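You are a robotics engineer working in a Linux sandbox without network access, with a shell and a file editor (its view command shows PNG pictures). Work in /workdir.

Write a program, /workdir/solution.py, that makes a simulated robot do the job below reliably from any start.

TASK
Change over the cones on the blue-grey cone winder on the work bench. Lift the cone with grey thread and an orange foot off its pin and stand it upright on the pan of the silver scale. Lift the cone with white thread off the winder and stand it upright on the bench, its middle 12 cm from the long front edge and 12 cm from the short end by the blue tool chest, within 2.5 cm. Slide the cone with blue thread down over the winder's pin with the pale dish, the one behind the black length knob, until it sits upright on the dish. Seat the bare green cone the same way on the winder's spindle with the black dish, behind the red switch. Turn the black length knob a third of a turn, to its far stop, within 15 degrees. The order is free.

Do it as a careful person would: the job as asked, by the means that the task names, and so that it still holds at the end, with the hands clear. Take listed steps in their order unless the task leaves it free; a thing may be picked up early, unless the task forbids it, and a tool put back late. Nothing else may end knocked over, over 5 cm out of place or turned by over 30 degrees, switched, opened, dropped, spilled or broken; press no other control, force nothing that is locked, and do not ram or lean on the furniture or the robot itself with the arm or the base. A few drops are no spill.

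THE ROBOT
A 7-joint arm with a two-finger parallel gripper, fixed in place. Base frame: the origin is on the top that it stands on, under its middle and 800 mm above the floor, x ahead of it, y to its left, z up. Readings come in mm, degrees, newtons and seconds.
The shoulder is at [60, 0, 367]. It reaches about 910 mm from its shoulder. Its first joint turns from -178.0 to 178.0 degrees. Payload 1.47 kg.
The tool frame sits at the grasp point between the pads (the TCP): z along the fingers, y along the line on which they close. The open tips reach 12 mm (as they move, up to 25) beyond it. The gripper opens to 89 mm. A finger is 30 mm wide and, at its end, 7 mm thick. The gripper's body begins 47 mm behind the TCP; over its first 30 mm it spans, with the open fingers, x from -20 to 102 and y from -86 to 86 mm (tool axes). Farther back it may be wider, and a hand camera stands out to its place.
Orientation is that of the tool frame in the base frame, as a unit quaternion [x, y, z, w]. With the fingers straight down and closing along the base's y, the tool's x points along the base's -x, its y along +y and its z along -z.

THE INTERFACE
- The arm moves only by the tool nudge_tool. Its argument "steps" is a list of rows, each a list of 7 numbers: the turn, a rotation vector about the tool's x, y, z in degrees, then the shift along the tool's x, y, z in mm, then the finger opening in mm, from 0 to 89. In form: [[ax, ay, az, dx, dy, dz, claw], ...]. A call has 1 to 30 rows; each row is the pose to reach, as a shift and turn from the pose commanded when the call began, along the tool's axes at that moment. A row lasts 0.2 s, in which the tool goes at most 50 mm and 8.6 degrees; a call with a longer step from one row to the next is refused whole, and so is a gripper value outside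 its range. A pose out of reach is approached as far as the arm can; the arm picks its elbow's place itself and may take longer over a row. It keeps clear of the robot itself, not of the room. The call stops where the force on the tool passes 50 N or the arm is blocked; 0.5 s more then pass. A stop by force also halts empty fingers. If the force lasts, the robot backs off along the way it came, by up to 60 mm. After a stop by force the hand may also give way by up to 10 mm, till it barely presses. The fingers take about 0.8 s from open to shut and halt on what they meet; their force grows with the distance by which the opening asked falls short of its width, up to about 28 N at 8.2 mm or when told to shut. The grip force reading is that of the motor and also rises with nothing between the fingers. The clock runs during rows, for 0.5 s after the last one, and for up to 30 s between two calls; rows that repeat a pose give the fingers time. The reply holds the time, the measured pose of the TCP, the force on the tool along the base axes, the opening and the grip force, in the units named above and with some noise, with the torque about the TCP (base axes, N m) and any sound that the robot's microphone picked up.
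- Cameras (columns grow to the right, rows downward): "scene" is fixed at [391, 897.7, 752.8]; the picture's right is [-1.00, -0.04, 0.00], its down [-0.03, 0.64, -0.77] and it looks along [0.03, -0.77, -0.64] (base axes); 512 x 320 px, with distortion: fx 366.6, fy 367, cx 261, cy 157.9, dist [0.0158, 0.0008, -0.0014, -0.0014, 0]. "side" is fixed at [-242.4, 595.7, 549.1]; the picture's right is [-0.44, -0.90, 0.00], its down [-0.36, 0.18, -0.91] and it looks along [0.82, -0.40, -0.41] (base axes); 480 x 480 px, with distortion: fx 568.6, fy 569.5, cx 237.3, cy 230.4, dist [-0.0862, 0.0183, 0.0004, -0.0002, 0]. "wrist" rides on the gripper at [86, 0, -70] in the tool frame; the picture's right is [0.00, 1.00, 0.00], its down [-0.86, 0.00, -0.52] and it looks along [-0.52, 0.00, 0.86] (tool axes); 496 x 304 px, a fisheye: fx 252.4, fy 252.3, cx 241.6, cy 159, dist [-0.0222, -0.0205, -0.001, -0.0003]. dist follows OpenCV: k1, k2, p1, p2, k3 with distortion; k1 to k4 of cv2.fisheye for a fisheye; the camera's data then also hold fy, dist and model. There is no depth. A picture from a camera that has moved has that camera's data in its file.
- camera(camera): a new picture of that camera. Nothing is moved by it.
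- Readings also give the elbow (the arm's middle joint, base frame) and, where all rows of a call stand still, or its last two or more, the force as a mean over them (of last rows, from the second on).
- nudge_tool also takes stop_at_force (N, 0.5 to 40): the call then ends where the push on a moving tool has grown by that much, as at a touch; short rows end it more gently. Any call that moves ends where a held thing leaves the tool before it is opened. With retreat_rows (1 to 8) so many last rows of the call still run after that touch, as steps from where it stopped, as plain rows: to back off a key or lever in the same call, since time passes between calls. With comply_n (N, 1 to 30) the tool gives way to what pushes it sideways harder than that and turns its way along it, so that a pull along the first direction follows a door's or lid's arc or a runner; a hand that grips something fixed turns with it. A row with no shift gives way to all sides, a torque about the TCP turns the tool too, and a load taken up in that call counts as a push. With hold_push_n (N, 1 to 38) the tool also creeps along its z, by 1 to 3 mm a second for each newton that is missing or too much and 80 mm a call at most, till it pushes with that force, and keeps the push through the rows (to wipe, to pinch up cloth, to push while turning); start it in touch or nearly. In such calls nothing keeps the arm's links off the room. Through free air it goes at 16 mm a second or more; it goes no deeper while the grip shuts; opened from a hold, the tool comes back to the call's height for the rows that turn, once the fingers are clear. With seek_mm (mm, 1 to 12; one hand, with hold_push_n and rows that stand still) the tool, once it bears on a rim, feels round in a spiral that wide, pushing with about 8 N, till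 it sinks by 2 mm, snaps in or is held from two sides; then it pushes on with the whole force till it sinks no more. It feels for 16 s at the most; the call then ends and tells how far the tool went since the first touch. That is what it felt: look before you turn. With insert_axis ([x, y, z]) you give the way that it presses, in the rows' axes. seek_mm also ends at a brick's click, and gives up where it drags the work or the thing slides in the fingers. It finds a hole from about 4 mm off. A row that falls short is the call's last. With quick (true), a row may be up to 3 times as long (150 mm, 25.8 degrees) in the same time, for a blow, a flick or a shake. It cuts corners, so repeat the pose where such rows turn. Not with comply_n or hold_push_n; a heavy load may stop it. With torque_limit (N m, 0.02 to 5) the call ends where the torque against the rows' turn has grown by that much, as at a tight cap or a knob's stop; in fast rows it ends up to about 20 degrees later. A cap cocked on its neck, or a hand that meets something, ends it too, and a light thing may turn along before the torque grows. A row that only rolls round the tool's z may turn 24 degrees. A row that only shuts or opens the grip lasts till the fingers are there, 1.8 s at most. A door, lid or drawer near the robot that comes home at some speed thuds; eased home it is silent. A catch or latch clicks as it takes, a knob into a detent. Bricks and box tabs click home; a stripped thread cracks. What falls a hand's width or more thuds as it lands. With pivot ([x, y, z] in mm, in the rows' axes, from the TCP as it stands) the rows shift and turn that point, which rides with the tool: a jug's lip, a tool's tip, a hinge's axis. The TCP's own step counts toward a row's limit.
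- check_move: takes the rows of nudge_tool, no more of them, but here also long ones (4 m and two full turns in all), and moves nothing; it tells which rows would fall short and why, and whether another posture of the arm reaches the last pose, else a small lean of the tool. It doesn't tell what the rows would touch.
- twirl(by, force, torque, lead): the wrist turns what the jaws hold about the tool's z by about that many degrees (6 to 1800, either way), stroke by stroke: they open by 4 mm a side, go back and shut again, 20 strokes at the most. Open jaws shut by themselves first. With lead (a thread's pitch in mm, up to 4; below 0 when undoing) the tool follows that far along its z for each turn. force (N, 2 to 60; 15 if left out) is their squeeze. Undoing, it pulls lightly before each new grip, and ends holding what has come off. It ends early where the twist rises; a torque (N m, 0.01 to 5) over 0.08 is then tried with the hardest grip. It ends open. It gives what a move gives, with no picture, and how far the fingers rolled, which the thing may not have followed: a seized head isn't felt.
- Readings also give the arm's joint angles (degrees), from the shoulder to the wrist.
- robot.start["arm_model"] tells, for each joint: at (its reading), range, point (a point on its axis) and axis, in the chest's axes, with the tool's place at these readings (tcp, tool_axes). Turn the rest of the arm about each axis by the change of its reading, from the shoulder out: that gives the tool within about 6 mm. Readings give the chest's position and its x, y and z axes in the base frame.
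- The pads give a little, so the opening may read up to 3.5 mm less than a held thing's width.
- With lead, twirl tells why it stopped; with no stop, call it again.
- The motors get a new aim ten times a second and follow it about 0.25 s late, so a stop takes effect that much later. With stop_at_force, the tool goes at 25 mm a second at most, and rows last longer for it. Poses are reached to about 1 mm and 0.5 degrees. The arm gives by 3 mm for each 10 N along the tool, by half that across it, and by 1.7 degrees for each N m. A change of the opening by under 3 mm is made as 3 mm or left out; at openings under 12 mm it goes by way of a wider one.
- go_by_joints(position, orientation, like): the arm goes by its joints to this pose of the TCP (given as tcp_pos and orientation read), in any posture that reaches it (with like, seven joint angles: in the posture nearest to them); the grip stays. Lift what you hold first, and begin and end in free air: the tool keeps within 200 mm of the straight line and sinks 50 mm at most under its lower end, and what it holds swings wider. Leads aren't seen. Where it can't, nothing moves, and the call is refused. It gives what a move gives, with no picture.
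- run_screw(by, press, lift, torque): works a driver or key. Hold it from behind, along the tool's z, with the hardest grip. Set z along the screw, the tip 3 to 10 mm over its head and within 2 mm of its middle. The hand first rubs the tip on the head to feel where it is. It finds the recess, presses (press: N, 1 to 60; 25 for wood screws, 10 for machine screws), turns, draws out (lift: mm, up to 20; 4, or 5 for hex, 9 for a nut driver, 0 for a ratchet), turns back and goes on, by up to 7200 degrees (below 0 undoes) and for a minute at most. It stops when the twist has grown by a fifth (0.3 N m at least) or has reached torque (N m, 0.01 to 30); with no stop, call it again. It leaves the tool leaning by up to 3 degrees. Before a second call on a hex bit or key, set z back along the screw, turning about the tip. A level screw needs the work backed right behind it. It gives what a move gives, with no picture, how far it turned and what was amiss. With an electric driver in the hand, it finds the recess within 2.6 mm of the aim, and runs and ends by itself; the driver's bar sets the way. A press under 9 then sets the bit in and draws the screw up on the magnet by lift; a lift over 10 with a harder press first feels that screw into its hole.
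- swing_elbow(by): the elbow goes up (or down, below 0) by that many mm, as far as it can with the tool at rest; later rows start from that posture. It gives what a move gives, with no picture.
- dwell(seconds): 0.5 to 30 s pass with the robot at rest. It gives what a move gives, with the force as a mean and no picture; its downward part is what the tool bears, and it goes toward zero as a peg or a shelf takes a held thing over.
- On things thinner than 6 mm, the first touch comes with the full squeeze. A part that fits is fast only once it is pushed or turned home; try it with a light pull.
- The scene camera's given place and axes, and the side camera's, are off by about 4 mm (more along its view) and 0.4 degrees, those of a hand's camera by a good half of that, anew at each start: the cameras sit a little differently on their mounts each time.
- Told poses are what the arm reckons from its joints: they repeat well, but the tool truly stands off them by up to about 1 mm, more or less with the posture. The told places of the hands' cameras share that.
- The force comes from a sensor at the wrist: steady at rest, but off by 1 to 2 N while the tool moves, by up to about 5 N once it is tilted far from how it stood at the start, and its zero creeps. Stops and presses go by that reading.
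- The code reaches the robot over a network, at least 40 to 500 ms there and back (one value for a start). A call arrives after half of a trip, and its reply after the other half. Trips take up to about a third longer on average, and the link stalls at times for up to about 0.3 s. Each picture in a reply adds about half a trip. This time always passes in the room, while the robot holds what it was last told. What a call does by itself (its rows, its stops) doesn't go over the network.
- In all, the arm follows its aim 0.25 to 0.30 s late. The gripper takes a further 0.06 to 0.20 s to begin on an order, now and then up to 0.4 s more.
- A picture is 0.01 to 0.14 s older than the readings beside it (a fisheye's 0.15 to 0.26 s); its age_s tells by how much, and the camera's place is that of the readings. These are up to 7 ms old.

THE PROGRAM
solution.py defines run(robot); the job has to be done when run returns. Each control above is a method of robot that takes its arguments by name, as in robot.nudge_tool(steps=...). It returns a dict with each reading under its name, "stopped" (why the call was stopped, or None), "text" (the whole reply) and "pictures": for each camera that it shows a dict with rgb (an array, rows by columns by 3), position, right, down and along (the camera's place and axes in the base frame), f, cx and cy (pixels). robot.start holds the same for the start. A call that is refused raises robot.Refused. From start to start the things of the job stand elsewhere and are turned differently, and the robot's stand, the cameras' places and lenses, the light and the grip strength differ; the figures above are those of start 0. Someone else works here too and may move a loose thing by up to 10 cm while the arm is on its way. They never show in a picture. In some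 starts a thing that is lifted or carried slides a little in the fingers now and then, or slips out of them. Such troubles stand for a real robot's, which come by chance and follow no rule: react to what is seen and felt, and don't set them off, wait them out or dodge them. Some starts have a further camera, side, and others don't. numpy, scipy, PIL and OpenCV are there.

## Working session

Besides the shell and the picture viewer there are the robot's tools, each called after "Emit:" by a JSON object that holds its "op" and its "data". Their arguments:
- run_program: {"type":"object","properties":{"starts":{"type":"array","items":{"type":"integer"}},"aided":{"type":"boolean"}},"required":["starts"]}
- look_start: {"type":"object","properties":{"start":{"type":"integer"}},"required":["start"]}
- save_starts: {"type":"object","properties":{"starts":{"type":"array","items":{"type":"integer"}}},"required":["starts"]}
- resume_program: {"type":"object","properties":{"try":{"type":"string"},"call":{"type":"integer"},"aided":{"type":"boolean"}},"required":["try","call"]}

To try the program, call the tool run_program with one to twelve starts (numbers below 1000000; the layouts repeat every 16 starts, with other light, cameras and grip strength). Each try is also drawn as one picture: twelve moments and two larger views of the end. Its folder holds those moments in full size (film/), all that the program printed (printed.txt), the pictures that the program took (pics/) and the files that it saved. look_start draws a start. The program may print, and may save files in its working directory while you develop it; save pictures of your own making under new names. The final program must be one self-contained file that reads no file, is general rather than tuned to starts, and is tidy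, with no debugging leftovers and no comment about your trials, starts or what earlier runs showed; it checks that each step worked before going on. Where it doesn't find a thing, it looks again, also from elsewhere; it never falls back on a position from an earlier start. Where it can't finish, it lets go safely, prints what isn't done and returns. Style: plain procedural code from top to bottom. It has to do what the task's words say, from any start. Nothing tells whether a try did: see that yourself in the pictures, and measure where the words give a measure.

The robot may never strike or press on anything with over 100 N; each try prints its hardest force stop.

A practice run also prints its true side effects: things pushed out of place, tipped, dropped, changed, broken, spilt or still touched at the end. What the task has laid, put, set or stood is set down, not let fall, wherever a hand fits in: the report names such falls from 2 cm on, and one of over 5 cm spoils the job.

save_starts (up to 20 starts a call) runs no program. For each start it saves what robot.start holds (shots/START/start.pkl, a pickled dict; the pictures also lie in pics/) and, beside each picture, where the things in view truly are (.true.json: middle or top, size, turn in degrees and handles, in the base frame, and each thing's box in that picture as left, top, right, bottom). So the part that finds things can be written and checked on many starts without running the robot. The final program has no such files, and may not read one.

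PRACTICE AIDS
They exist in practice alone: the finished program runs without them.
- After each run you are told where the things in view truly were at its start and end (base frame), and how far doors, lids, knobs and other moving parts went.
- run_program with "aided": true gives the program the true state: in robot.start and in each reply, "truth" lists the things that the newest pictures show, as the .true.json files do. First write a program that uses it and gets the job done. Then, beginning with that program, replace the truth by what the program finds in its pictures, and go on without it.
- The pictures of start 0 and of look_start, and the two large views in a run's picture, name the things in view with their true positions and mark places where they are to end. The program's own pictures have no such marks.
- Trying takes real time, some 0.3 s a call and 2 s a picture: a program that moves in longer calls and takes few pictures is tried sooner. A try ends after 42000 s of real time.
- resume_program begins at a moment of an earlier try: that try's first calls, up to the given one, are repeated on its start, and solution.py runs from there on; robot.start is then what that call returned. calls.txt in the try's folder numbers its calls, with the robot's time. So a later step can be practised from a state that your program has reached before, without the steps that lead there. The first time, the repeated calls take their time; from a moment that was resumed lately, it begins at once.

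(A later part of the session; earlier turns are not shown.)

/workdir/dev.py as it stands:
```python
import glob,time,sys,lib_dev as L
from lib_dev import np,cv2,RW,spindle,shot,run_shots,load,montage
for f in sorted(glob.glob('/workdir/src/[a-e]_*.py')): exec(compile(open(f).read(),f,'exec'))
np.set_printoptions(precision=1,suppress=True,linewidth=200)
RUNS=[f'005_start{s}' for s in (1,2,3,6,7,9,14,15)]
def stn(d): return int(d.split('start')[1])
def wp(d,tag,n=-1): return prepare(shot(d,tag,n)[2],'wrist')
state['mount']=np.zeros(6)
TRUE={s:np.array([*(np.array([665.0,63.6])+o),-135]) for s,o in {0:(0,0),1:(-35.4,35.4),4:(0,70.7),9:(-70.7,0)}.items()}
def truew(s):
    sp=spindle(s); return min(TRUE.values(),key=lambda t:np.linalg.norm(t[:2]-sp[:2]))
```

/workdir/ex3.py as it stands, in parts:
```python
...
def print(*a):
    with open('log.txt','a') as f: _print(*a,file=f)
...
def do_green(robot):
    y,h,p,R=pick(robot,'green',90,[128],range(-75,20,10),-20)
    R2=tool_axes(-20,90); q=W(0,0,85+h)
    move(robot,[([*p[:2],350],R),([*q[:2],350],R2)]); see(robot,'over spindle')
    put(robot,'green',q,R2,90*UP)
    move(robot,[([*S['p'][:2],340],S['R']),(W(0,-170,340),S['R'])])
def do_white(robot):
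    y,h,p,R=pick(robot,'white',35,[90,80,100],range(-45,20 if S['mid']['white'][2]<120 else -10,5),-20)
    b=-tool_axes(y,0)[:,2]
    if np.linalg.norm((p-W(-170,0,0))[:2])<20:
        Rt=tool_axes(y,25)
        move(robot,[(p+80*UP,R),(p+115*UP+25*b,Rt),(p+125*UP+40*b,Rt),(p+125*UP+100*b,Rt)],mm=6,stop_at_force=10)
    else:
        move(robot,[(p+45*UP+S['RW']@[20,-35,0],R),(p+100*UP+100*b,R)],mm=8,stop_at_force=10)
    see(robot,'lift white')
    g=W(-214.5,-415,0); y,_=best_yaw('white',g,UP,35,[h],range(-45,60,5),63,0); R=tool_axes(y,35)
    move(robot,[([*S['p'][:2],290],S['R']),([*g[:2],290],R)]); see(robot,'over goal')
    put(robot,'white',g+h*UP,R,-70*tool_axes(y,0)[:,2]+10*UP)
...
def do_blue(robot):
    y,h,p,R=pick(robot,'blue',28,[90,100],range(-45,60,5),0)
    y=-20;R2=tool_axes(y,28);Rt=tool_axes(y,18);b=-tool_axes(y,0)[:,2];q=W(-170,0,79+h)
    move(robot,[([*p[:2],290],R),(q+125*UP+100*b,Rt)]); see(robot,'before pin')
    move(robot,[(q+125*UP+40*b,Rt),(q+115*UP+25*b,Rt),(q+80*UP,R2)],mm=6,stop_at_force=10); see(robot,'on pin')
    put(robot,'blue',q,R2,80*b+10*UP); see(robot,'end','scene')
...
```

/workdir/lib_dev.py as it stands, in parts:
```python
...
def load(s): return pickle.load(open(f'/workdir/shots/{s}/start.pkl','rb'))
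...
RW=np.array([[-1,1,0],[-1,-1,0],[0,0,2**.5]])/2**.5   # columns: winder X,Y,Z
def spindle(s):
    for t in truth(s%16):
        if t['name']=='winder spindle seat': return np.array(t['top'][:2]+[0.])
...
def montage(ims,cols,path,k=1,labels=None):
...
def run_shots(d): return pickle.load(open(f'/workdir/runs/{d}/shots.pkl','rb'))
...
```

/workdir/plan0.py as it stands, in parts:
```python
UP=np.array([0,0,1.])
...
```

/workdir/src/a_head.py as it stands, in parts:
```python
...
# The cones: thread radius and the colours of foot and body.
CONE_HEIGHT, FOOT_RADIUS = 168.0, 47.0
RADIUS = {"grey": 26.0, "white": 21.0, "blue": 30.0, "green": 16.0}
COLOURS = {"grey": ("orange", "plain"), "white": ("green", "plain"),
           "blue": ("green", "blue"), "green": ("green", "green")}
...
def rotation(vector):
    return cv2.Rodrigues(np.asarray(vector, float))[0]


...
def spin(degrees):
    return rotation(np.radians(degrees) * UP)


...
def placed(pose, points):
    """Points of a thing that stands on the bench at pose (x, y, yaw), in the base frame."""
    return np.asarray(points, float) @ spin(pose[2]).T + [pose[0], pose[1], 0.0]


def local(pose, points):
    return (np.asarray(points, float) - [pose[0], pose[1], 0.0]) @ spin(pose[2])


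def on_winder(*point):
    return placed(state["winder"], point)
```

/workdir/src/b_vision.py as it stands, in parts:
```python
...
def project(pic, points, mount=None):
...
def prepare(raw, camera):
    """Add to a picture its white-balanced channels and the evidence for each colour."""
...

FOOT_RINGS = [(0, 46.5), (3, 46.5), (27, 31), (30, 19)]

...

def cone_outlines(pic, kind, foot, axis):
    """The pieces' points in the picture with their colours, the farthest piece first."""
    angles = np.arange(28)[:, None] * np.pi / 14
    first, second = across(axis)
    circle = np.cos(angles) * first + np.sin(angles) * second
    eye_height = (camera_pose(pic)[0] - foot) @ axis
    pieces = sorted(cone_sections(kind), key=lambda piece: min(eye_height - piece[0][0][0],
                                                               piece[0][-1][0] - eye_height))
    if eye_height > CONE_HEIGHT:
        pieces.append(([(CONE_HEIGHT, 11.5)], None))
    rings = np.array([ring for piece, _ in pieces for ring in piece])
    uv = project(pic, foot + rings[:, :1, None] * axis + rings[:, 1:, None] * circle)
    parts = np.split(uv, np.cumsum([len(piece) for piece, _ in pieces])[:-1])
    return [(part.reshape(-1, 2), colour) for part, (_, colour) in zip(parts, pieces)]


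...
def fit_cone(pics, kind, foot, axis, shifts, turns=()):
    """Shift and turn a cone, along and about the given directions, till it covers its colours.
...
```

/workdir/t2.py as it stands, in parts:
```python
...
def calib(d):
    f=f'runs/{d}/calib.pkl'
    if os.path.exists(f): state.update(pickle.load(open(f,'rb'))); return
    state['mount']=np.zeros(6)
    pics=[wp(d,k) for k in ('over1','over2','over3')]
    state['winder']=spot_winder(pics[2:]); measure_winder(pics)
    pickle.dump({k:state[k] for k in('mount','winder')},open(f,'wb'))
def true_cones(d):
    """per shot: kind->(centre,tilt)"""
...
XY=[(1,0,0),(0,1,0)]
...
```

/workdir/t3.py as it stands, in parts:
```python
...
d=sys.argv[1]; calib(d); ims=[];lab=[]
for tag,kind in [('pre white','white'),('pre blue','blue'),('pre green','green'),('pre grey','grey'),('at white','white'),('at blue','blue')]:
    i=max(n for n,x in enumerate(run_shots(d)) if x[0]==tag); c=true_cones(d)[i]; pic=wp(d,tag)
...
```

```bash
cd /workdir && python3 - <<'E'
import re
s=open('src/b_vision.py').read()
a=s.index('FOOT_RINGS ='); b=s.index('def cone_outlines')
s=s[:a]+'''FOOT_RINGS = [(1, 46.0), (24, 31.3), (28, 19.0)]


def cone_sections(kind):
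    """The cone as convex pieces: rings (height, radius) and the colour of each piece."""
    foot, body = COLOURS[kind]
    r = RADIUS[kind]
    heights = (26.5, 55, 84, 113, 143)
    if kind == "green":
        rings = [(h, 18.7 - 0.033 * h) for h in (*heights, 153, 164)]
    else:
        rings = [(h, r + 0.7 - 0.009 * h) for h in heights] + [(153, 0.87 * r), (164, 14.3)]
    pieces = [(FOOT_RINGS, foot)] + [(rings[i:i + 2], body) for i in range(4)]
    return pieces + [(rings[4:], body), ([(164, 13.3), (CONE_HEIGHT, 13.0)], foot)]


'''+s[b:]
open('src/b_vision.py','w').write(s)
s=open('src/a_head.py').read()
s=s.replace('168.0, 47.0','173.5, 47.0').replace('"white": 21.0','"white": 21.5')
open('src/a_head.py','w').write(s)
E
python3 t2.py
```

```text
005_start1 0.02 over1 blue 1.2,-0.2 s0.84 t0 | over1 green 1.3,-0.3 s0.77 t0 | over3 grey 0.7,0.6 s0.91 t0 | over3 white 1.7,0.2 s0.85 t0 | pre grey 1.2,0.7 s0.93 t0 | put grey 0.2,0.9 s0.87 t0 | pre green 1.3,0.4 s0.93 t0 | put green 1.0,0.6 s0.97 t0 | hover white 2.5,-0.3 s0.90 t0 | pre white 3.2,0.1 s0.91 t0 | put white 3.8,1.0 s0.91 t0 | hover blue 1.8,0.0 s0.93 t0 | pre blue 1.6,0.3 s0.93 t0 | put blue 1.6,0.4 s0.92 t0
005_start2 0.03 over1 blue 1.3,-1.9 s0.81 t0 | over1 green 0.0,-2.0 s0.71 t0 | over3 grey -1.3,-0.7 s0.90 t0 | over3 white 0.7,-1.9 s0.83 t0 | pre grey 0.6,-1.7 s0.94 t0 | put grey 0.1,-1.5 s0.87 t0 | pre green 0.6,-1.3 s0.92 t0 | put green 0.3,-1.6 s0.98 t0 | hover white 1.5,-2.4 s0.88 t0 | pre white 2.0,-2.4 s0.91 t0 | put white 0.9,-2.0 s0.95 t0 | hover blue 0.7,-2.0 s0.93 t0 | pre blue 1.8,-1.7 s0.93 t0 | put blue 1.1,-1.8 s0.93 t0
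005_start3 0.03 over1 blue 2.6,-2.0 s0.87 t0 | over1 green 1.5,-1.3 s0.77 t0 | over3 grey 0.0,-3.1 s0.91 t0 | over3 white 2.7,-3.6 s0.90 t0 | pre grey 0.6,-2.2 s0.94 t0 | put grey 0.4,-1.2 s0.91 t0 | pre green 1.2,-2.0 s0.95 t0 | put green -0.2,-1.3 s0.98 t0 | hover white 1.1,-4.2 s0.92 t0 | pre white 0.4,-2.0 s0.93 t0 | put white 2.9,-0.2 s0.94 t0 | hover blue 2.7,-1.9 s0.94 t0 | hover blue 1.5,-2.5 s0.94 t0 | pre blue 1.3,-1.5 s0.92 t0 | put blue 2.3,-1.8 s0.93 t0
005_start6 0.03 over1 blue 1.5,-1.0 s0.77 t0 | over1 green 0.6,-0.5 s0.72 t0 | over3 grey -0.3,-1.1 s0.89 t0 | over3 white 0.8,-1.8 s0.81 t0 | pre grey 1.6,-1.3 s0.93 t0 | put grey 1.6,-1.1 s0.86 t0 | pre green 1.6,-0.3 s0.89 t0 | put green 1.7,-0.5 s0.98 t0 | hover white 1.2,-1.5 s0.87 t0 | pre white 2.7,-1.6 s0.90 t0 | put white 2.5,-0.9 s0.91 t0 | hover blue 1.3,-0.6 s0.92 t0 | pre blue 1.8,-0.8 s0.92 t0 | put blue 1.1,-1.1 s0.92 t0
005_start7 0.02 over1 blue 0.6,-1.6 s0.84 t0 | over1 green 0.5,-1.8 s0.82 t0 | over3 grey 0.5,-1.9 s0.89 t0 | over3 white 1.8,1.6 s0.77 t4 | pre grey 1.5,-1.4 s0.94 t0 | put grey 1.0,-0.8 s0.85 t0 | pre green -2.3,-48.3 s0.92 t0 | pre green 1.2,-1.3 s0.86 t0 | pre green 0.5,-0.7 s0.92 t0 | put green 1.8,-1.1 s0.98 t0 | hover white 3.0,1.4 s0.79 t4 | pre white 2.4,3.6 s0.85 t4 | put white 4.2,-0.4 s0.89 t0 | hover blue -0.7,-0.3 s0.93 t0 | pre blue -0.1,-0.8 s0.93 t0 | put blue 0.8,-1.4 s0.92 t0
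005_start9 0.03 over1 blue -1.5,-2.2 s0.81 t0 | over1 green -1.2,-3.6 s0.77 t0 | over3 grey 0.3,-0.6 s0.90 t0 | over3 white 1.0,-0.2 s0.85 t0 | pre grey -1.5,-2.1 s0.92 t0 | put grey -1.6,-1.7 s0.85 t0 | pre green 30.4,-40.3 s0.86 t0 | pre green -2.1,-0.7 s0.88 t0 | pre green -1.3,-0.3 s0.91 t0 | put green -2.2,-1.1 s0.97 t0 | hover white -2.2,-2.0 s0.88 t0 | pre white -1.3,-1.7 s0.89 t0 | put white -1.7,-2.3 s0.90 t0 | hover blue -2.1,-0.4 s0.92 t0 | pre blue -2.0,-1.2 s0.91 t0 | put blue 0.3,-1.7 s0.92 t0
005_start14 0.02 over1 blue 1.6,-0.5 s0.85 t0 | over1 green 0.7,-1.0 s0.86 t0 | over3 grey 0.9,-0.5 s0.90 t0 | over3 white 1.6,2.0 s0.77 t4 | pre grey 2.1,0.4 s0.94 t0 | put grey 1.3,0.5 s0.90 t0 | pre green 1.8,-0.3 s0.94 t0 | put green 2.2,-0.2 s0.98 t0 | hover white 2.9,2.8 s0.80 t4 | pre white 2.8,2.9 s0.86 t4 | put white 4.2,0.3 s0.95 t0 | hover blue 1.8,-0.1 s0.94 t0 | pre blue 2.2,-0.1 s0.93 t0 | put blue 1.7,-0.4 s0.93 t0
005_start15 0.02 over1 blue 2.2,-0.8 s0.83 t0 | over1 green 2.3,-0.0 s0.74 t0 | over3 grey -0.0,0.6 s0.88 t0 | over3 white 2.7,1.4 s0.79 t4 | pre grey 0.3,1.0 s0.92 t0 | put grey -0.6,-0.4 s0.84 t0 | pre green 2.5,1.0 s0.94 t0 | put green 1.8,0.7 s0.98 t0 | hover white 6.3,2.6 s0.79 t4 | pre white 1.4,4.3 s0.84 t4 | put white 1.3,-0.5 s0.90 t0 | hover blue 2.3,-0.6 s0.93 t0 | pre blue 0.9,0.6 s0.92 t0 | hover blue 0.7,1.2 s0.93 t0 | pre blue 4.5,2.3 s0.93 t0 | put blue 2.2,0.3 s0.92 t0
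```

```bash
cd /workdir && cat > t5.py <<'E'
__name__='x'
exec(open('t2.py').read())
rng=np.random.default_rng(0)
for d in RUNS:
    calib(d); tc=true_cones(d); sh=run_shots(d); line=[]
    for x,c in zip(sh,tc):
        tag=x[0]
        kind={'over spindle':'green','over goal':'white','before pin':'blue'}.get(tag) or (tag.split()[1] if tag.split()[0] in('lift','lift0','above') else None)
        if not kind or kind not in c or 'lift0' in tag: continue
        pic=prepare(x[2],x[1]); R=Rotation.from_quat(x[4]).as_matrix(); p=np.array(x[3])
        pitch={'white':35,'blue':28}.get(kind,90); h={'white':90,'blue':90}.get(kind,128)
        ax=R@np.array([-np.cos(np.radians(pitch)),0,-np.sin(np.radians(pitch))])
        f,a,s=fit_cone([pic],kind,p-h*ax+R@(rng.normal(0,4,3)*[1,0,1]),rotation(R[:,1]*rng.normal(0,.05))@ax,R.T,[R[:,1]])
        e=f+84*a-c[kind][0]; b=np.cross(R[:,1],UP)
        line.append(f"{tag} {e@b:.1f},{e@R[:,1]:.1f},{e[2]:.1f} s{s:.2f} t{np.degrees(np.arcsin(a@b)):.1f}/{c[kind][1]}")
    print(d,' | '.join(line))
    for tags in (['over3','hover white'],['over3','hover white','pre white'],['pre white'],['at white'],['over3','pre grey','over spindle','put green','hover white','pre white']):
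        i=[x[0] for x in sh].index('hover white'); c=tc[i]['white']
        f,a,s=fit_cone([wp(d,t,0) for t in tags],'white',c[0]-[0,0,84],UP,np.eye(3),XY)
        print('    ',tags,f+84*a-c[0],local(state['winder'],f),np.degrees(a@spin(-135))[:2],c[1],round(s,2))
E
python3 t5.py
```

```text
005_start1 lift grey 4.3,0.3,-3.5 s0.95 t1.7/0 | above grey 5.9,0.8,-4.0 s0.94 t2.8/0 | over spindle -2.3,0.2,-0.5 s0.96 t-1.7/0 | above green -1.6,0.9,1.8 s0.97 t-0.7/0 | lift white 4.4,0.8,0.4 s0.96 t-7.9/10 | over goal 3.5,1.2,0.4 s0.94 t1.6/0 | above white 2.4,1.0,-0.0 s0.93 t0.5/1 | before pin 0.3,1.0,-0.5 s0.95 t-11.0/10 | above blue 0.7,1.0,-0.3 s0.96 t-1.0/1
     ['over3', 'hover white'] [ 3.7 -0.7 -1.1] [-169.6    0.8   77.9] [-0.5  1.2] 0 0.91
     ['over3', 'hover white', 'pre white'] [1.8 0.3 0.8] [-169.7   -0.    79.8] [-0.1  0.3] 0 0.91
     ['pre white'] [1.5 0.6 1. ] [-169.6   -0.2   80. ] [-0.1  0.1] 0 0.91
     ['at white'] [ 5.1  1.3 -0.2] [-169.4    0.8   78.9] [-2.3  0.9] 0 0.92
     ['over3', 'pre grey', 'over spindle', 'put green', 'hover white', 'pre white'] [1.4 0.4 0.9] [-169.4   -0.1   79.9] [-0.   0.1] 0 0.89
005_start2 lift grey 5.2,-2.1,0.8 s0.93 t4.8/0 | above grey 6.3,-1.9,-0.1 s0.92 t4.7/0 | over spindle -4.7,-1.7,-0.1 s0.96 t-3.7/0 | above green -3.8,-2.2,0.4 s0.96 t-2.8/0 | lift white 3.4,-1.8,0.5 s0.97 t-7.8/10 | over goal 3.8,-1.5,-0.6 s0.96 t2.2/1 | above white 6.8,-0.8,-1.8 s0.95 t4.5/0 | before pin 0.3,-1.9,-0.2 s0.96 t-10.3/10 | above blue 0.8,-2.5,-0.7 s0.96 t2.1/1
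     ['over3', 'hover white'] [ 3.5 -3.3 -1.4] [-170.     0.9   77.7] [-0.6  1.8] 0 0.89
     ['over3', 'hover white', 'pre white'] [ 0.4 -1.9  1.2] [-169.6   -0.2   80.2] [-0.1  0.4] 0 0.9
     ['pre white'] [-0.2 -1.8  1.5] [-169.1   -1.    80.5] [-0.2  0.6] 0 0.91
     ['at white'] [ 3.9 -0.5 -0.2] [-169.9    0.6   78.8] [-2.2  0.8] 0 0.94
     ['over3', 'pre grey', 'over spindle', 'put green', 'hover white', 'pre white'] [ 0.4 -1.7  1.4] [-169.7   -0.    80.4] [-0.1  0.2] 0 0.88
005_start3 lift grey 5.7,-1.9,1.3 s0.94 t4.2/0 | above grey 6.7,-1.5,-0.3 s0.93 t4.4/1 | over spindle -3.7,-1.2,1.4 s0.96 t-2.8/0 | above green -3.9,-2.0,1.7 s0.96 t-2.4/0 | lift white 6.4,-1.5,-0.3 s0.97 t-6.4/10 | over goal 5.5,-1.9,-0.8 s0.95 t2.8/0 | above white 2.7,-1.5,0.9 s0.95 t0.2/0 | before pin 3.7,-1.7,-0.5 s0.95 t-9.7/10 | above blue 0.9,-1.4,-0.4 s0.96 t-3.9/2
     ['over3', 'hover white'] [ 2.3 -4.5 -0.6] [-169.2    0.8   78.5] [-0.2  0.7] 0 0.92
     ['over3', 'hover white', 'pre white'] [ 0.6 -2.9  0.1] [-169.6   -0.4   79.1] [ 0.1 -0.1] 0 0.9
     ['pre white'] [-0.7 -1.5  0.6] [-169.    -3.5   79.6] [-0.3  0.7] 0 0.92
     ['at white'] [ 4.5 -0.4 -0.8] [-170.1   -0.9   78.3] [-2.6  0.9] 0 0.94
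     ['over3', 'pre grey', 'over spindle', 'put green', 'hover white', 'pre white'] [ 0.8 -2.2  0.6] [-169.8   -0.9   79.6] [-0.2  0. ] 0 0.9
005_start6 lift grey 2.2,-0.7,1.6 s0.94 t-0.1/0 | above grey 5.9,-0.6,-3.4 s0.91 t2.6/0 | over spindle -2.2,-0.2,0.5 s0.95 t-1.9/0 | above green -1.2,0.2,1.6 s0.95 t-0.6/0 | lift white 3.7,-0.6,0.4 s0.96 t-7.9/10 | over goal 2.7,-1.0,0.9 s0.92 t0.6/0 | above white 5.2,0.3,-0.7 s0.95 t4.2/1 | before pin 2.1,-0.4,-1.0 s0.90 t-10.1/10 | above blue 2.0,0.5,-0.9 s0.95 t1.1/1
     ['over3', 'hover white'] [ 3.2 -2.3 -1.5] [-174.2    5.1   77.6] [-0.6  1.5] 0 0.88
     ['over3', 'hover white', 'pre white'] [ 0.6 -1.2  1.1] [-174.     3.9   80.1] [-0.1  0.5] 0 0.88
     ['pre white'] [ 0.4 -0.7  1.2] [-173.7    3.    80.2] [-0.4  0.8] 0 0.89
     ['at white'] [ 4.3  0.2 -0.5] [-173.9    3.9   78.6] [-2.6  1.7] 0 0.94
     ['over3', 'pre grey', 'over spindle', 'put green', 'hover white', 'pre white'] [ 1.3 -1.   0.8] [-174.1    4.3   79.8] [-0.3  0.4] 0 0.87
005_start7 lift grey 4.6,-0.6,2.5 s0.93 t4.1/0 | above grey 4.7,-0.4,0.7 s0.94 t2.8/0 | over spindle -1.3,0.1,6.0 s0.95 t-0.1/0 | above green -1.2,-0.6,2.9 s0.96 t-0.5/0 | lift white 4.6,1.1,0.4 s0.96 t-1.1/5 | over goal 1.6,0.4,1.5 s0.96 t-6.6/7 | above white 5.7,0.2,-0.6 s0.95 t-2.8/7 | before pin 2.2,-1.0,-0.3 s0.95 t-9.7/10 | above blue -0.1,-0.5,0.2 s0.96 t-2.6/1
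     ['over3', 'hover white'] [ 1.  -2.1  0.9] [-123.5   16.1   79.1] [3.1 2.4] 4 0.9
     ['over3', 'hover white', 'pre white'] [-0.1 -1.   1.1] [-123.9   15.    79.3] [3.4 2.1] 4 0.91
     ['pre white'] [-0.3 -0.1  1. ] [-125.2   15.1   79.2] [3.9 1.4] 4 0.93
     ['at white'] [3.4 1.9 0.2] [-125.2   15.7   78.3] [1.2 1.8] 4 0.91
     ['over3', 'pre grey', 'over spindle', 'put green', 'hover white', 'pre white'] [ 0.5 -1.2  0.8] [-124.1   16.1   78.9] [3.3 1.8] 4 0.89
005_start9 lift grey 3.0,-2.1,0.4 s0.94 t3.8/0 | above grey 3.8,-3.0,-1.4 s0.92 t3.5/0 | over spindle -7.8,-2.5,-0.9 s0.95 t-4.4/0 | above green -4.7,-1.9,-0.5 s0.96 t-1.8/1 | lift white 2.8,-1.9,-1.1 s0.96 t-7.9/9 | over goal 1.8,-2.4,-1.8 s0.95 t1.4/0 | above white 2.3,-1.2,-0.8 s0.95 t1.0/1 | before pin 2.6,-2.2,-2.2 s0.96 t-9.4/10 | above blue 1.7,-1.3,-2.6 s0.96 t0.4/0
     ['over3', 'hover white'] [ 3.  -3.3 -4.1] [-167.7    1.6   75. ] [-1.   1.7] 0 0.88
     ['over3', 'hover white', 'pre white'] [-0.2 -1.8 -0.8] [-167.3    0.5   78.2] [-0.5  0.2] 0 0.89
     ['pre white'] [-0.2 -1.4 -0.7] [-167.3   -0.3   78.3] [-0.7  0.6] 0 0.91
     ['at white'] [ 3.7 -0.7 -1.3] [-167.6    1.2   77.8] [-2.6  1. ] 0 0.93
     ['over3', 'pre grey', 'over spindle', 'put green', 'hover white', 'pre white'] [-1.3 -1.1 -0.5] [-166.7   -0.8   78.5] [-0.6  0.2] 0 0.87
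005_start14 lift grey 5.9,0.6,3.5 s0.93 t4.8/0 | above grey 6.4,0.0,0.9 s0.92 t4.3/0 | over spindle -1.8,0.4,1.9 s0.96 t-1.6/0 | above green -3.2,0.3,2.3 s0.96 t-2.5/0 | lift white 4.2,0.4,0.2 s0.95 t0.5/2 | over goal 2.0,0.3,1.2 s0.95 t-1.7/2 | above white 5.8,1.0,-0.5 s0.94 t2.0/2 | before pin 2.9,0.4,-0.7 s0.94 t-10.0/10 | above blue 1.7,0.6,-0.1 s0.96 t0.5/0
     ['over3', 'hover white'] [ 1.1 -0.8  0.9] [-122.    18.    79.1] [2.8 2.4] 4 0.91
     ['over3', 'hover white', 'pre white'] [-0.2 -0.5  1.5] [-121.7   17.1   79.7] [3.1 2.2] 4 0.92
     ['pre white'] [-0.3 -0.4  1.3] [-122.8   18.4   79.5] [3.8 1.3] 4 0.93
     ['at white'] [3.7 2.2 0.6] [-122.6   18.3   78.7] [0.5 2. ] 4 0.92
     ['over3', 'pre grey', 'over spindle', 'put green', 'hover white', 'pre white'] [ 0.4 -0.6  1.2] [-121.9   18.    79.4] [2.9 1.9] 4 0.9
005_start15 lift grey 7.3,0.9,-6.4 s0.93 t4.9/1 | above grey 5.5,0.8,-4.3 s0.93 t3.1/0 | over spindle -1.9,0.9,3.9 s0.95 t-0.3/0 | above green -0.8,1.1,3.7 s0.96 t0.1/0 | lift white 6.5,0.2,-0.7 s0.95 t7.7/0 | over goal 1.6,2.0,1.0 s0.94 t-0.1/1 | above white 3.1,1.8,1.2 s0.94 t1.4/1 | before pin 1.9,0.9,-0.2 s0.94 t-10.4/10 | above blue -0.1,1.4,0.6 s0.96 t-2.4/1
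     ['over3', 'hover white'] [ 4.1 -1.9 -0.9] [-116.8   -3.5   77.3] [3.6 1.7] 4 0.88
     ['over3', 'hover white', 'pre white'] [ 2.  -1.  -1.3] [-115.5   -4.    76.9] [3.4 0.6] 4 0.89
     ['pre white'] [ 0.1  0.2 -1.4] [-114.9   -4.8   76.8] [ 3.3 -0.4] 4 0.93
     ['at white'] [ 4.  -1.   0.1] [-115.6   -4.3   78.2] [2.4 1.7] 4 0.93
     ['over3', 'pre grey', 'over spindle', 'put green', 'hover white', 'pre white'] [ 2.4 -0.7 -1.4] [-115.5   -3.    76.8] [3. 0.] 4 0.89
```

```bash
cd /workdir && grep -H -E "MOVED|SLID|LOST|now" runs/00[45]*/log.txt | cut -c1-170; python3 - <<'E'
from lib_dev import *
np.set_printoptions(precision=0,suppress=True,linewidth=200)
for s in range(16):
    st=load(s); print(s,RW.T@(np.array(st['tcp_pos'])-spindle(s)),st['tcp_pos'],np.array(st['joint angles']),list(st['pictures']))
print(st['arm_model'])
E
grep -B6 -A8 MOVED runs/005_start7/log.txt | cut -c1-200 | head -40; cat runs/005_start7/calls.txt | head -50 | cut -c1-150
```

```text
runs/005_start1/log.txt:move [296. 157. 140.] -> [296.5 157.7 146.7] rot err 0.1 F [-0.1, -0.3, 0.2] w 50.9 27.7 q [32.1, -13.1, 1.7, 166.3, 0.8, 26.7, -131.9] t 37.6 sto
runs/005_start1/log.txt:move [629.  99. 207.] -> [629.5 100.1 213.2] rot err 0.2 F [0.0, 0.2, 0.3] w 33.6 27.6 q [13.8, 27.4, -4.4, 99.4, 2.4, 53.2, -151.7] t 67.3 stoppe
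runs/005_start1/log.txt:move [487.2 544.1  84. ] -> [487.6 544.4  90.5] rot err 0.2 F [0.4, -0.4, 0.6] w 41.3 27.6 q [74.7, 57.3, -17.1, 85.6, -72.0, 37.6, -52.3] t 109.9
runs/005_start1/log.txt:move [675.  314.7 116. ] -> [674.8 314.5 116.3] rot err 12.1 F [0.0, -0.7, -0.1] w 17.3 16.7 q [42.5, 63.5, -28.7, 59.5, 28.7, 63.2, 12.9] t 138.9
runs/005_start1/log.txt:move [749.2 219.2 163. ] -> [749.5 219.  168.5] rot err 0.3 F [2.0, -1.4, -0.2] w 61.7 27.3 q [43.9, 50.4, -25.5, 89.7, -89.6, 27.1, -46.6] t 181.
runs/005_start14/log.txt:move [296. 157. 140.] -> [296.8 157.6 146.6] rot err 0.2 F [0.1, 0.1, -0.1] w 50.0 24.1 q [32.4, -13.0, 1.5, 166.2, 0.5, 26.8, -131.7] t 36.7 sto
runs/005_start14/log.txt:move [629.  99. 207.] -> [629.3  98.7 213.7] rot err 0.2 F [0.2, -0.1, 0.4] w 32.0 28.0 q [13.1, 27.2, -3.8, 99.6, 2.1, 53.1, -151.3] t 66.8 stop
runs/005_start14/log.txt:move [487.2 544.1  84. ] -> [487.5 544.2  89.8] rot err 0.3 F [0.0, -0.3, 0.0] w 42.0 25.4 q [70.0, 56.3, -10.7, 85.5, -76.9, 40.8, -51.5] t 105.
runs/005_start14/log.txt:move [675.  314.7 116. ] -> [675.4 314.6 116. ] rot err 13.7 F [0.3, -1.3, 1.5] w 15.9 15.5 q [40.6, 62.8, -24.8, 59.4, 24.6, 62.4, 13.0] t 133.2
runs/005_start14/log.txt:move [749.2 219.2 163. ] -> [749.6 218.6 169.4] rot err 0.1 F [-0.2, 0.2, 0.9] w 62.0 28.2 q [38.5, 48.7, -18.0, 89.7, -93.6, 31.0, -47.3] t 173.
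runs/005_start15/log.txt:move [332. 192. 140.] -> [332.8 191.7 145.9] rot err 0.3 F [0.2, -0.2, 0.4] w 51.7 21.9 q [32.1, -3.8, 3.2, 156.9, 0.2, 26.7, -129.9] t 33.4 stop
runs/005_start15/log.txt:move [665. 134. 207.] -> [665.2 133.7 214.2] rot err 0.4 F [0.4, 0.4, 0.6] w 32.3 20.3 q [12.4, 35.0, 0.0, 87.1, 0.2, 57.5, -147.4] t 59.3 stoppe
runs/005_start15/log.txt:move [523.2 579.1  84. ] -> [522.9 579.7  90.2] rot err 0.4 F [-0.2, -0.2, 1.1] w 44.0 22.2 q [68.9, 65.2, -12.9, 70.0, -67.4, 40.7, -61.7] t 93.
runs/005_start15/log.txt:move [708.9 348.6 115.9] -> [708.4 348.7 115.6] rot err 11.4 F [0.1, -0.3, 0.4] w 17.6 16.9 q [37.8, 68.6, -20.7, 48.8, 21.5, 58.7, 19.2] t 117.8
runs/005_start15/log.txt:move [691.2 288.4 294. ] -> [501.6 395.5 247.7] rot err 22.3 F [0.3, -0.2, 0.4] w 0.0 17.4 q [63.2, 19.4, -10.2, 121.4, -96.5, 43.2, -45.1] t 139
runs/005_start15/log.txt:LOST blue tcp [ -69.4 -300.4  247.7] t 139.5 held since 136.4
runs/005_start15/log.txt:   now [ -70.7 -304.1   84. ] tilt 0
runs/005_start15/log.txt:move [785.2 254.2 163. ] -> [785.6 254.2 169.1] rot err 0.2 F [0.1, 0.2, 0.4] w 58.7 20.5 q [40.9, 57.8, -22.5, 76.2, -78.4, 28.8, -58.8] t 171.4
runs/005_start2/log.txt:move [296. 157. 140.] -> [296.9 157.  146.4] rot err 0.3 F [0.2, 0.0, -0.1] w 51.2 24.8 q [25.3, -13.2, 9.4, 166.3, 5.1, 26.9, -135.3] t 35.9 stop
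runs/005_start2/log.txt:move [629.  99. 207.] -> [629.1  98.8 216.9] rot err 0.0 F [0.7, -0.6, 0.2] w 32.0 25.2 q [6.5, 27.1, 3.9, 99.3, -2.1, 53.7, -148.8] t 64.8 stoppe
runs/005_start2/log.txt:move [487.2 544.1  84. ] -> [487.2 544.1  90.2] rot err 0.1 F [-0.4, 0.1, 0.3] w 41.2 25.3 q [67.4, 62.7, -3.0, 72.3, -66.4, 58.4, -54.5] t 107.3 
runs/005_start2/log.txt:move [675.  314.7 116. ] -> [675.1 314.4 115.8] rot err 21.0 F [-1.7, 0.3, 1.1] w 12.0 7.2 q [35.3, 61.3, -15.0, 59.3, 14.7, 61.3, 9.8] t 135.8 st
runs/005_start2/log.txt:move [749.2 219.2 163. ] -> [750.2 218.6 170.1] rot err 0.3 F [-0.6, -0.5, 0.4] w 61.6 25.0 q [34.0, 47.8, -11.7, 89.8, -97.2, 34.2, -47.3] t 177.
runs/005_start3/log.txt:move [332. 122. 140.] -> [333.3 122.  145.7] rot err 0.6 F [-0.3, -0.3, 0.6] w 51.1 27.0 q [24.8, -10.1, -0.9, 163.7, 0.0, 26.0, -140.5] t 31.4 st
runs/005_start3/log.txt:move [665.  64. 207.] -> [665.1  64.3 213.3] rot err 0.5 F [-0.2, -0.1, 0.6] w 33.5 27.7 q [9.6, 33.1, -4.3, 90.4, 2.4, 56.6, -154.9] t 57.0 stopp
runs/005_start3/log.txt:move [523.2 509.1  84. ] -> [523.5 509.4  90.3] rot err 0.2 F [-1.3, 0.1, 1.2] w 41.0 26.6 q [76.4, 57.3, -26.2, 89.5, -71.8, 28.7, -50.6] t 94.4 
runs/005_start3/log.txt:move [711.  279.7 116. ] -> [712.3 279.7 115.9] rot err 12.6 F [2.3, -0.7, -0.4] w 16.9 14.7 q [36.5, 70.8, -32.1, 46.3, 31.9, 69.5, 10.0] t 123.0
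runs/005_start3/log.txt:MOVED blue [-100.4 -301.2   84. ] [ -31.8 -292.    84. ] 0 t 134.6
runs/005_start3/log.txt:move [785.2 184.2 163. ] -> [785.2 183.7 169.7] rot err 0.3 F [-1.4, -0.2, 0.0] w 61.9 27.6 q [34.0, 52.3, -19.6, 83.9, -93.2, 26.4, -49.9] t 163.
runs/005_start6/log.txt:move [332. 122. 140.] -> [332.6 122.2 146.7] rot err 0.5 F [-0.4, -0.1, 0.9] w 50.8 27.6 q [24.2, -10.3, -0.1, 163.7, 0.2, 26.6, -140.6] t 41.3 st
runs/005_start6/log.txt:move [665.  64. 207.] -> [665.9  63.6 213.6] rot err 0.3 F [-0.3, -0.2, 1.0] w 33.7 28.0 q [6.5, 33.3, -0.6, 89.8, 0.3, 57.1, -154.2] t 73.2 stopp
runs/005_start6/log.txt:move [523.2 509.1  84. ] -> [523.5 509.4  90.1] rot err 0.1 F [0.0, -0.1, 0.4] w 40.8 27.7 q [71.2, 70.8, -16.1, 59.4, -44.5, 64.8, -60.1] t 119.7
runs/005_start6/log.txt:move [711.  279.7 116. ] -> [711.  279.4 116.4] rot err 13.3 F [-0.2, 0.2, 0.6] w 16.3 17.4 q [33.1, 68.1, -22.7, 48.2, 23.1, 67.0, 11.6] t 150.3 
runs/005_start6/log.txt:move [785.2 184.2 163. ] -> [785.6 184.1 169.4] rot err 0.3 F [0.3, -0.3, 0.1] w 59.2 27.5 q [33.6, 52.3, -19.0, 83.9, -94.4, 26.9, -48.8] t 195.9
runs/005_start7/log.txt:move [296. 157. 140.] -> [296.8 157.2 145.7] rot err 0.1 F [-0.5, 0.4, 0.1] w 51.1 27.4 q [32.8, -12.9, 0.9, 166.5, 0.6, 26.4, -132.0] t 33.8 stop
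runs/005_start7/log.txt:MOVED green [  34.6 -362.7   84. ] [  -9.2 -402.3   84. ] 0 t 41.4
runs/005_start7/log.txt:MOVED green [  -9.2 -402.3   84. ] [ -34.6 -426.4   84. ] 0 t 44.8
runs/005_start7/log.txt:move [629.  99. 207.] -> [629.   98.4 212.9] rot err 0.2 F [0.0, -0.3, 0.4] w 34.1 27.9 q [11.9, 27.2, -2.4, 99.8, 1.3, 52.9, -151.1] t 68.0 stopp
runs/005_start7/log.txt:move [487.2 544.1  84. ] -> [488.3 544.6  97.7] rot err 0.3 F [0.1, 0.0, 0.4] w 40.8 25.3 q [68.1, 55.1, -8.1, 85.7, -78.3, 42.4, -51.9] t 103.6 s
runs/005_start7/log.txt:move [675.  314.7 116. ] -> [674.6 314.7 116. ] rot err 21.4 F [-0.2, -0.7, 0.2] w 12.0 9.0 q [38.2, 61.7, -20.2, 59.9, 20.5, 61.5, 6.7] t 129.7 s
runs/005_start7/log.txt:move [749.2 219.2 163. ] -> [748.7 218.5 168.9] rot err 0.2 F [0.3, 0.1, -1.6] w 61.9 27.0 q [36.4, 48.1, -15.0, 89.9, -94.9, 32.7, -47.5] t 166.6
runs/005_start9/log.txt:move [261. 122. 140.] -> [261.6 122.1 145.9] rot err 0.3 F [0.0, -0.2, 0.2] w 51.3 26.9 q [31.1, -24.5, 0.0, 175.7, 0.4, 28.7, -134.3] t 36.3 stop
runs/005_start9/log.txt:MOVED green [  35.4 -424.3   84. ] [  29.7 -483.7   84. ] 0 t 43.7
runs/005_start9/log.txt:move [594.  64. 207.] -> [594.3  64.3 213.4] rot err 0.0 F [0.1, 0.1, 0.4] w 32.4 27.8 q [11.3, 20.4, -4.8, 110.1, 2.3, 49.6, -154.7] t 69.2 stopp
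runs/005_start9/log.txt:move [452.2 509.1  84. ] -> [453.2 509.5  90.5] rot err 0.2 F [0.0, 0.0, 1.6] w 41.2 27.7 q [66.2, 50.5, -1.4, 94.5, -81.7, 50.0, -44.1] t 106.3 s
runs/005_start9/log.txt:move [640.  279.7 116. ] -> [640.1 279.5 116. ] rot err 13.9 F [-0.1, -0.8, 0.2] w 16.1 12.3 q [43.7, 52.1, -25.2, 79.8, 24.8, 53.8, 8.3] t 131.8 
runs/005_start9/log.txt:move [714.2 184.2 163. ] -> [714.4 184.4 168.3] rot err 0.5 F [0.4, -0.3, 1.7] w 62.1 28.2 q [34.9, 41.1, -13.6, 101.4, -106.0, 33.9, -38.3] t 168
0 [   9. -588.  440.] [242.6, 473.8, 439.9] [  64.    6.    5.   91.   -1.   83. -111.] ['scene', 'wrist', 'side']
1 [262. -75. 409.] [390.3, -33.4, 409.0] [  50.  -41.  -40.  129.  -25.   86. -160.] ['scene', 'wrist', 'side']
2 [ 102. -345.  453.] [313.1, 270.8, 453.1] [  40.  -21.    6.  117.    2.   84. -135.] ['scene', 'wrist', 'side']
3 [  79. -561.  442.] [212.5, 404.3, 442.1] [  60.   -9.    8.  108.    1.   81. -112.] ['scene', 'wrist', 'side']
4 [ 116. -265.  446.] [395.8, 239.8, 445.9] [  48.  -13.  -11.  111.   -2.   82. -142.] ['scene', 'wrist', 'side']
5 [ -19. -425.  378.] [377.6, 377.7, 377.6] [  43.    3.    7.  105.   -0.   72. -130.] ['scene', 'wrist', 'side']
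6 [  71. -296.  374.] [406.0, 223.0, 373.6] [  53.  -13.  -19.  123.   -5.   70. -143.] ['scene', 'wrist', 'side']
7 [   5. -216.  447.] [472.9, 248.6, 447.1] [  25.    1.    6.   96.   -0.   83. -149.] ['scene', 'wrist', 'side']
8 [ 165. -199.  419.] [371.7, 123.3, 418.7] [  68.  -36.  -34.  127.  -20.   84. -139.] ['scene', 'wrist', 'side']
9 [274.  47. 348.] [433.3, -162.6, 347.7] [-54. -14.  28. 127.   7.  66. 150.] ['scene', 'wrist', 'side']
10 [ -18. -402.  387.] [393.5, 361.1, 387.4] [  40.    2.    7.  104.   -0.   74. -132.] ['scene', 'wrist', 'side']
11 [305.   8. 387.] [455.1, -87.4, 387.4] [-98. -47.  62. 119.  40.  88. 132.] ['scene', 'wrist', 'side']
12 [277.  40. 380.] [426.7, -160.3, 380.2] [-47. -16.  21. 124.   6.  72. 151.] ['scene', 'wrist', 'side']
13 [  45. -314.  414.] [375.2, 289.1, 413.5] [  35.  -10.    7.  114.    1.   76. -139.] ['scene', 'wrist', 'side']
14 [  56. -491.  444.] [242.4, 406.9, 443.5] [  60.   -6.    6.  105.    1.   82. -115.] ['scene', 'wrist', 'side']
15 [ 104. -331.  405.] [357.1, 294.6, 404.9] [  38.  -12.    6.  117.    1.   75. -136.] ['scene', 'wrist', 'side']
{'at': [37.78, -11.91, 6.3, 116.66, 1.32, 75.15, -136.34], 'range': [[-175.0, 175.0], [-116.0, 118.0], [-175.0, 175.0], [-3.0, 181.0], [-175.0, 175.0], [-95.0, 178.0], [-175.0, 175.0]], 'point': [[60.0, 0.0, 0.0], [60.0, 0.0, 0.0], [12.2, -37.0, 286.7], [49.0, -1.2, 297.5], [301.9, 242.1, 284.8], [301.9, 242.1, 284.8], [357.0, 294.6, 187.9]], 'axis': [[0.0, 0.0, 1.0], [-0.6126, 0.7904, 0.0], [-0.1631, -0.1264, 0.9785], [-0.6938, 0.7199, -0.0226], [0.7001, 0.6667, -0.2557], [-0.6897, 0.7241, -0.0003], [0.0007, 0.0002, -1.0]], 'slides': [False, False, False, False, False, False, False], 'tcp': [357.1, 294.6, 38.1], 'tool_axes': [[-1.0, 0.0009, -0.0007], [0.0009, 1.0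, 0.0002], [0.0007, 0.0002, -1.0]]}
move [296. 157. 140.] -> [296.8 157.2 145.7] rot err 0.1 F [-0.5, 0.4, 0.1] w 51.1 27.4 q [32.8, -12.9, 0.9, 166.5, 0.6, 26.4, -132.0] t 33.8 stopped in row 18: the force on the tool changed by as muc
  touch at -0.3
move [296.8 157.2 145.7] -> [296.8 157.2 145.6] rot err 0.0 F [-0.6, 0.1, 0.1] w 72.0 0.1 q [32.8, -12.9, 0.9, 166.5, 0.6, 26.3, -132.0] t 35.1 None
move [296.8 157.2 235.6] -> [296.3 157.2 236.4] rot err 0.3 F [-0.1, -0.3, 0.0] w 72.0 0.1 q [33.1, -30.4, 0.7, 160.8, 0.2, 49.6, -131.5] t 37.1 None
green yaw -15 h 128 gap 67.1 own 6.0 arm 108.8
move [348. 331. 208.] -> [348.8 330.6 207.2] rot err 0.3 F [-0.2, -0.3, -0.2] w 58.1 0.1 q [38.0, 4.5, 10.9, 133.2, -1.3, 42.3, -114.9] t 41.4 None
MOVED green [  34.6 -362.7   84. ] [  -9.2 -402.3   84. ] 0 t 41.4
green yaw -15 h 128 gap 62.4 own 6.0 arm 99.5
move [351. 390. 208.] -> [350.9 390.3 207.3] rot err 0.2 F [0.1, 0.0, -0.1] w 58.1 0.1 q [39.5, 12.8, 14.2, 122.6, -4.4, 45.1, -108.2] t 44.8 None
MOVED green [  -9.2 -402.3   84. ] [ -34.6 -426.4   84. ] 0 t 44.8
green yaw -25 h 128 gap 68.4 own 6.0 arm 104.0
move [352. 425. 208.] -> [351.9 425.  208.6] rot err 0.4 F [-0.1, 0.1, -0.1] w 58.1 0.0 q [40.3, 17.8, 16.0, 115.6, -6.2, 47.6, -95.2] t 48.1 None
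move [352. 425. 128.] -> [352.9 424.9 127.8] rot err 0.3 F [-0.1, 0.1, 0.0] w 58.1 0.0 q [43.4, 26.9, 12.4, 117.7, -9.9, 36.5, -92.6] t 53.0 None
move [352.9 424.9 127.8] -> [352.7 424.6 127.9] rot err 0.4 F [-0.1, 0.0, 0.2] w 34.1 28.3 q [43.3, 26.6, 12.4, 118.2, -9.9, 35.8, -92.6] t 54.5 None
move [352. 425. 143.] -> [351.5 424.8 142.7] rot err 0.3 F [-0.1, -0.1, -0.2] w 34.1 28.0 q [42.6, 25.0, 13.3, 117.6, -8.8, 38.5, -93.4] t 55.5 None
   held green rel [ 0.4  0.1 43.7] tilt 1
move [629.  99. 350.] -> [630.7 100.8 350.4] rot err 0.3 F [0.0, -0.1, -0.4] w 34.1 27.7 q [13.1, 20.7, -3.8, 86.3, 1.3, 72.9, -151.0] t 60.9 None
   held green rel [ 0.5 -1.1 43.4] tilt 0
1 0.8 s nudge_tool
2 3.0 s go_by_joints
3 3.2 s camera
4 5.5 s nudge_tool
5 5.6 s camera
6 9.0 s nudge_tool
7 9.2 s camera
8 11.9 s nudge_tool
9 12.1 s camera
10 16.1 s nudge_tool
11 16.2 s camera
12 18.3 s nudge_tool
13 19.6 s nudge_tool
14 19.7 s camera
15 22.2 s nudge_tool
16 22.4 s camera
17 26.3 s nudge_tool
18 29.4 s nudge_tool
19 29.5 s camera
20 33.8 s nudge_tool
21 35.1 s nudge_tool
22 37.1 s nudge_tool
23 37.2 s camera
24 41.4 s nudge_tool
25 41.5 s camera
26 44.8 s nudge_tool
27 44.9 s camera
28 48.1 s nudge_tool
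29 48.2 s camera
30 53.0 s nudge_tool
31 53.1 s camera
32 54.5 s nudge_tool
33 55.5 s nudge_tool
34 55.6 s camera
35 60.9 s nudge_tool
36 61.0 s camera
37 63.5 s nudge_tool
38 63.6 s camera
39 68.0 s nudge_tool
40 69.3 s nudge_tool
41 71.2 s nudge_tool
42 71.4 s camera
43 73.7 s nudge_tool
44 75.8 s nudge_tool
45 75.9 s camera
46 78.0 s nudge_tool
47 78.2 s camera
48 82.5 s nudge_tool
49 82.6 s camera
50 84.8 s nudge_tool
```

```bash
cd /workdir && cat > t6.py <<'E'
__name__='x'
exec(open('t2.py').read())
ims=[]
def knob_parts(angle):
    a=np.arange(20)*np.pi/10
    base=[(14*np.cos(t),14*np.sin(t),z) for t in a for z in (75,86)]
    wing=[(x,y,z) for x in(-5,5) for y in(-13,23) for z in(86,101)]
    return [np.array(p)@spin(-angle).T+[*KNOB,0] for p in(base,wing)]
for d in RUNS[:3]:
    calib(d)
    for tag,ang in(('knob',0),('knob done',120),('put blue',120),('pre white',0)):
        pic=wp(d,tag); k=6; c=project(pic,on_winder(*KNOB,88)); 
        M=np.array([[k,0,200-k*c[0]],[0,k,200-k*c[1]]]); im=cv2.warpAffine(pic['rgb'],M,(400,400),flags=cv2.INTER_CUBIC)
        im=(255*(im/255.)**.55).astype(np.uint8)
        for p in knob_parts(ang):
            uv=project(pic,placed(state['winder'],p))@M[:,:2].T+M[:,2]
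            cv2.polylines(im,[cv2.convexHull(np.round(uv).astype(np.int32))],True,(255,255,0),1,cv2.LINE_AA)
        ims.append(im)
montage(ims,4,'pics/m.png')
E
python3 t6.py
```

```text
(no output)
```

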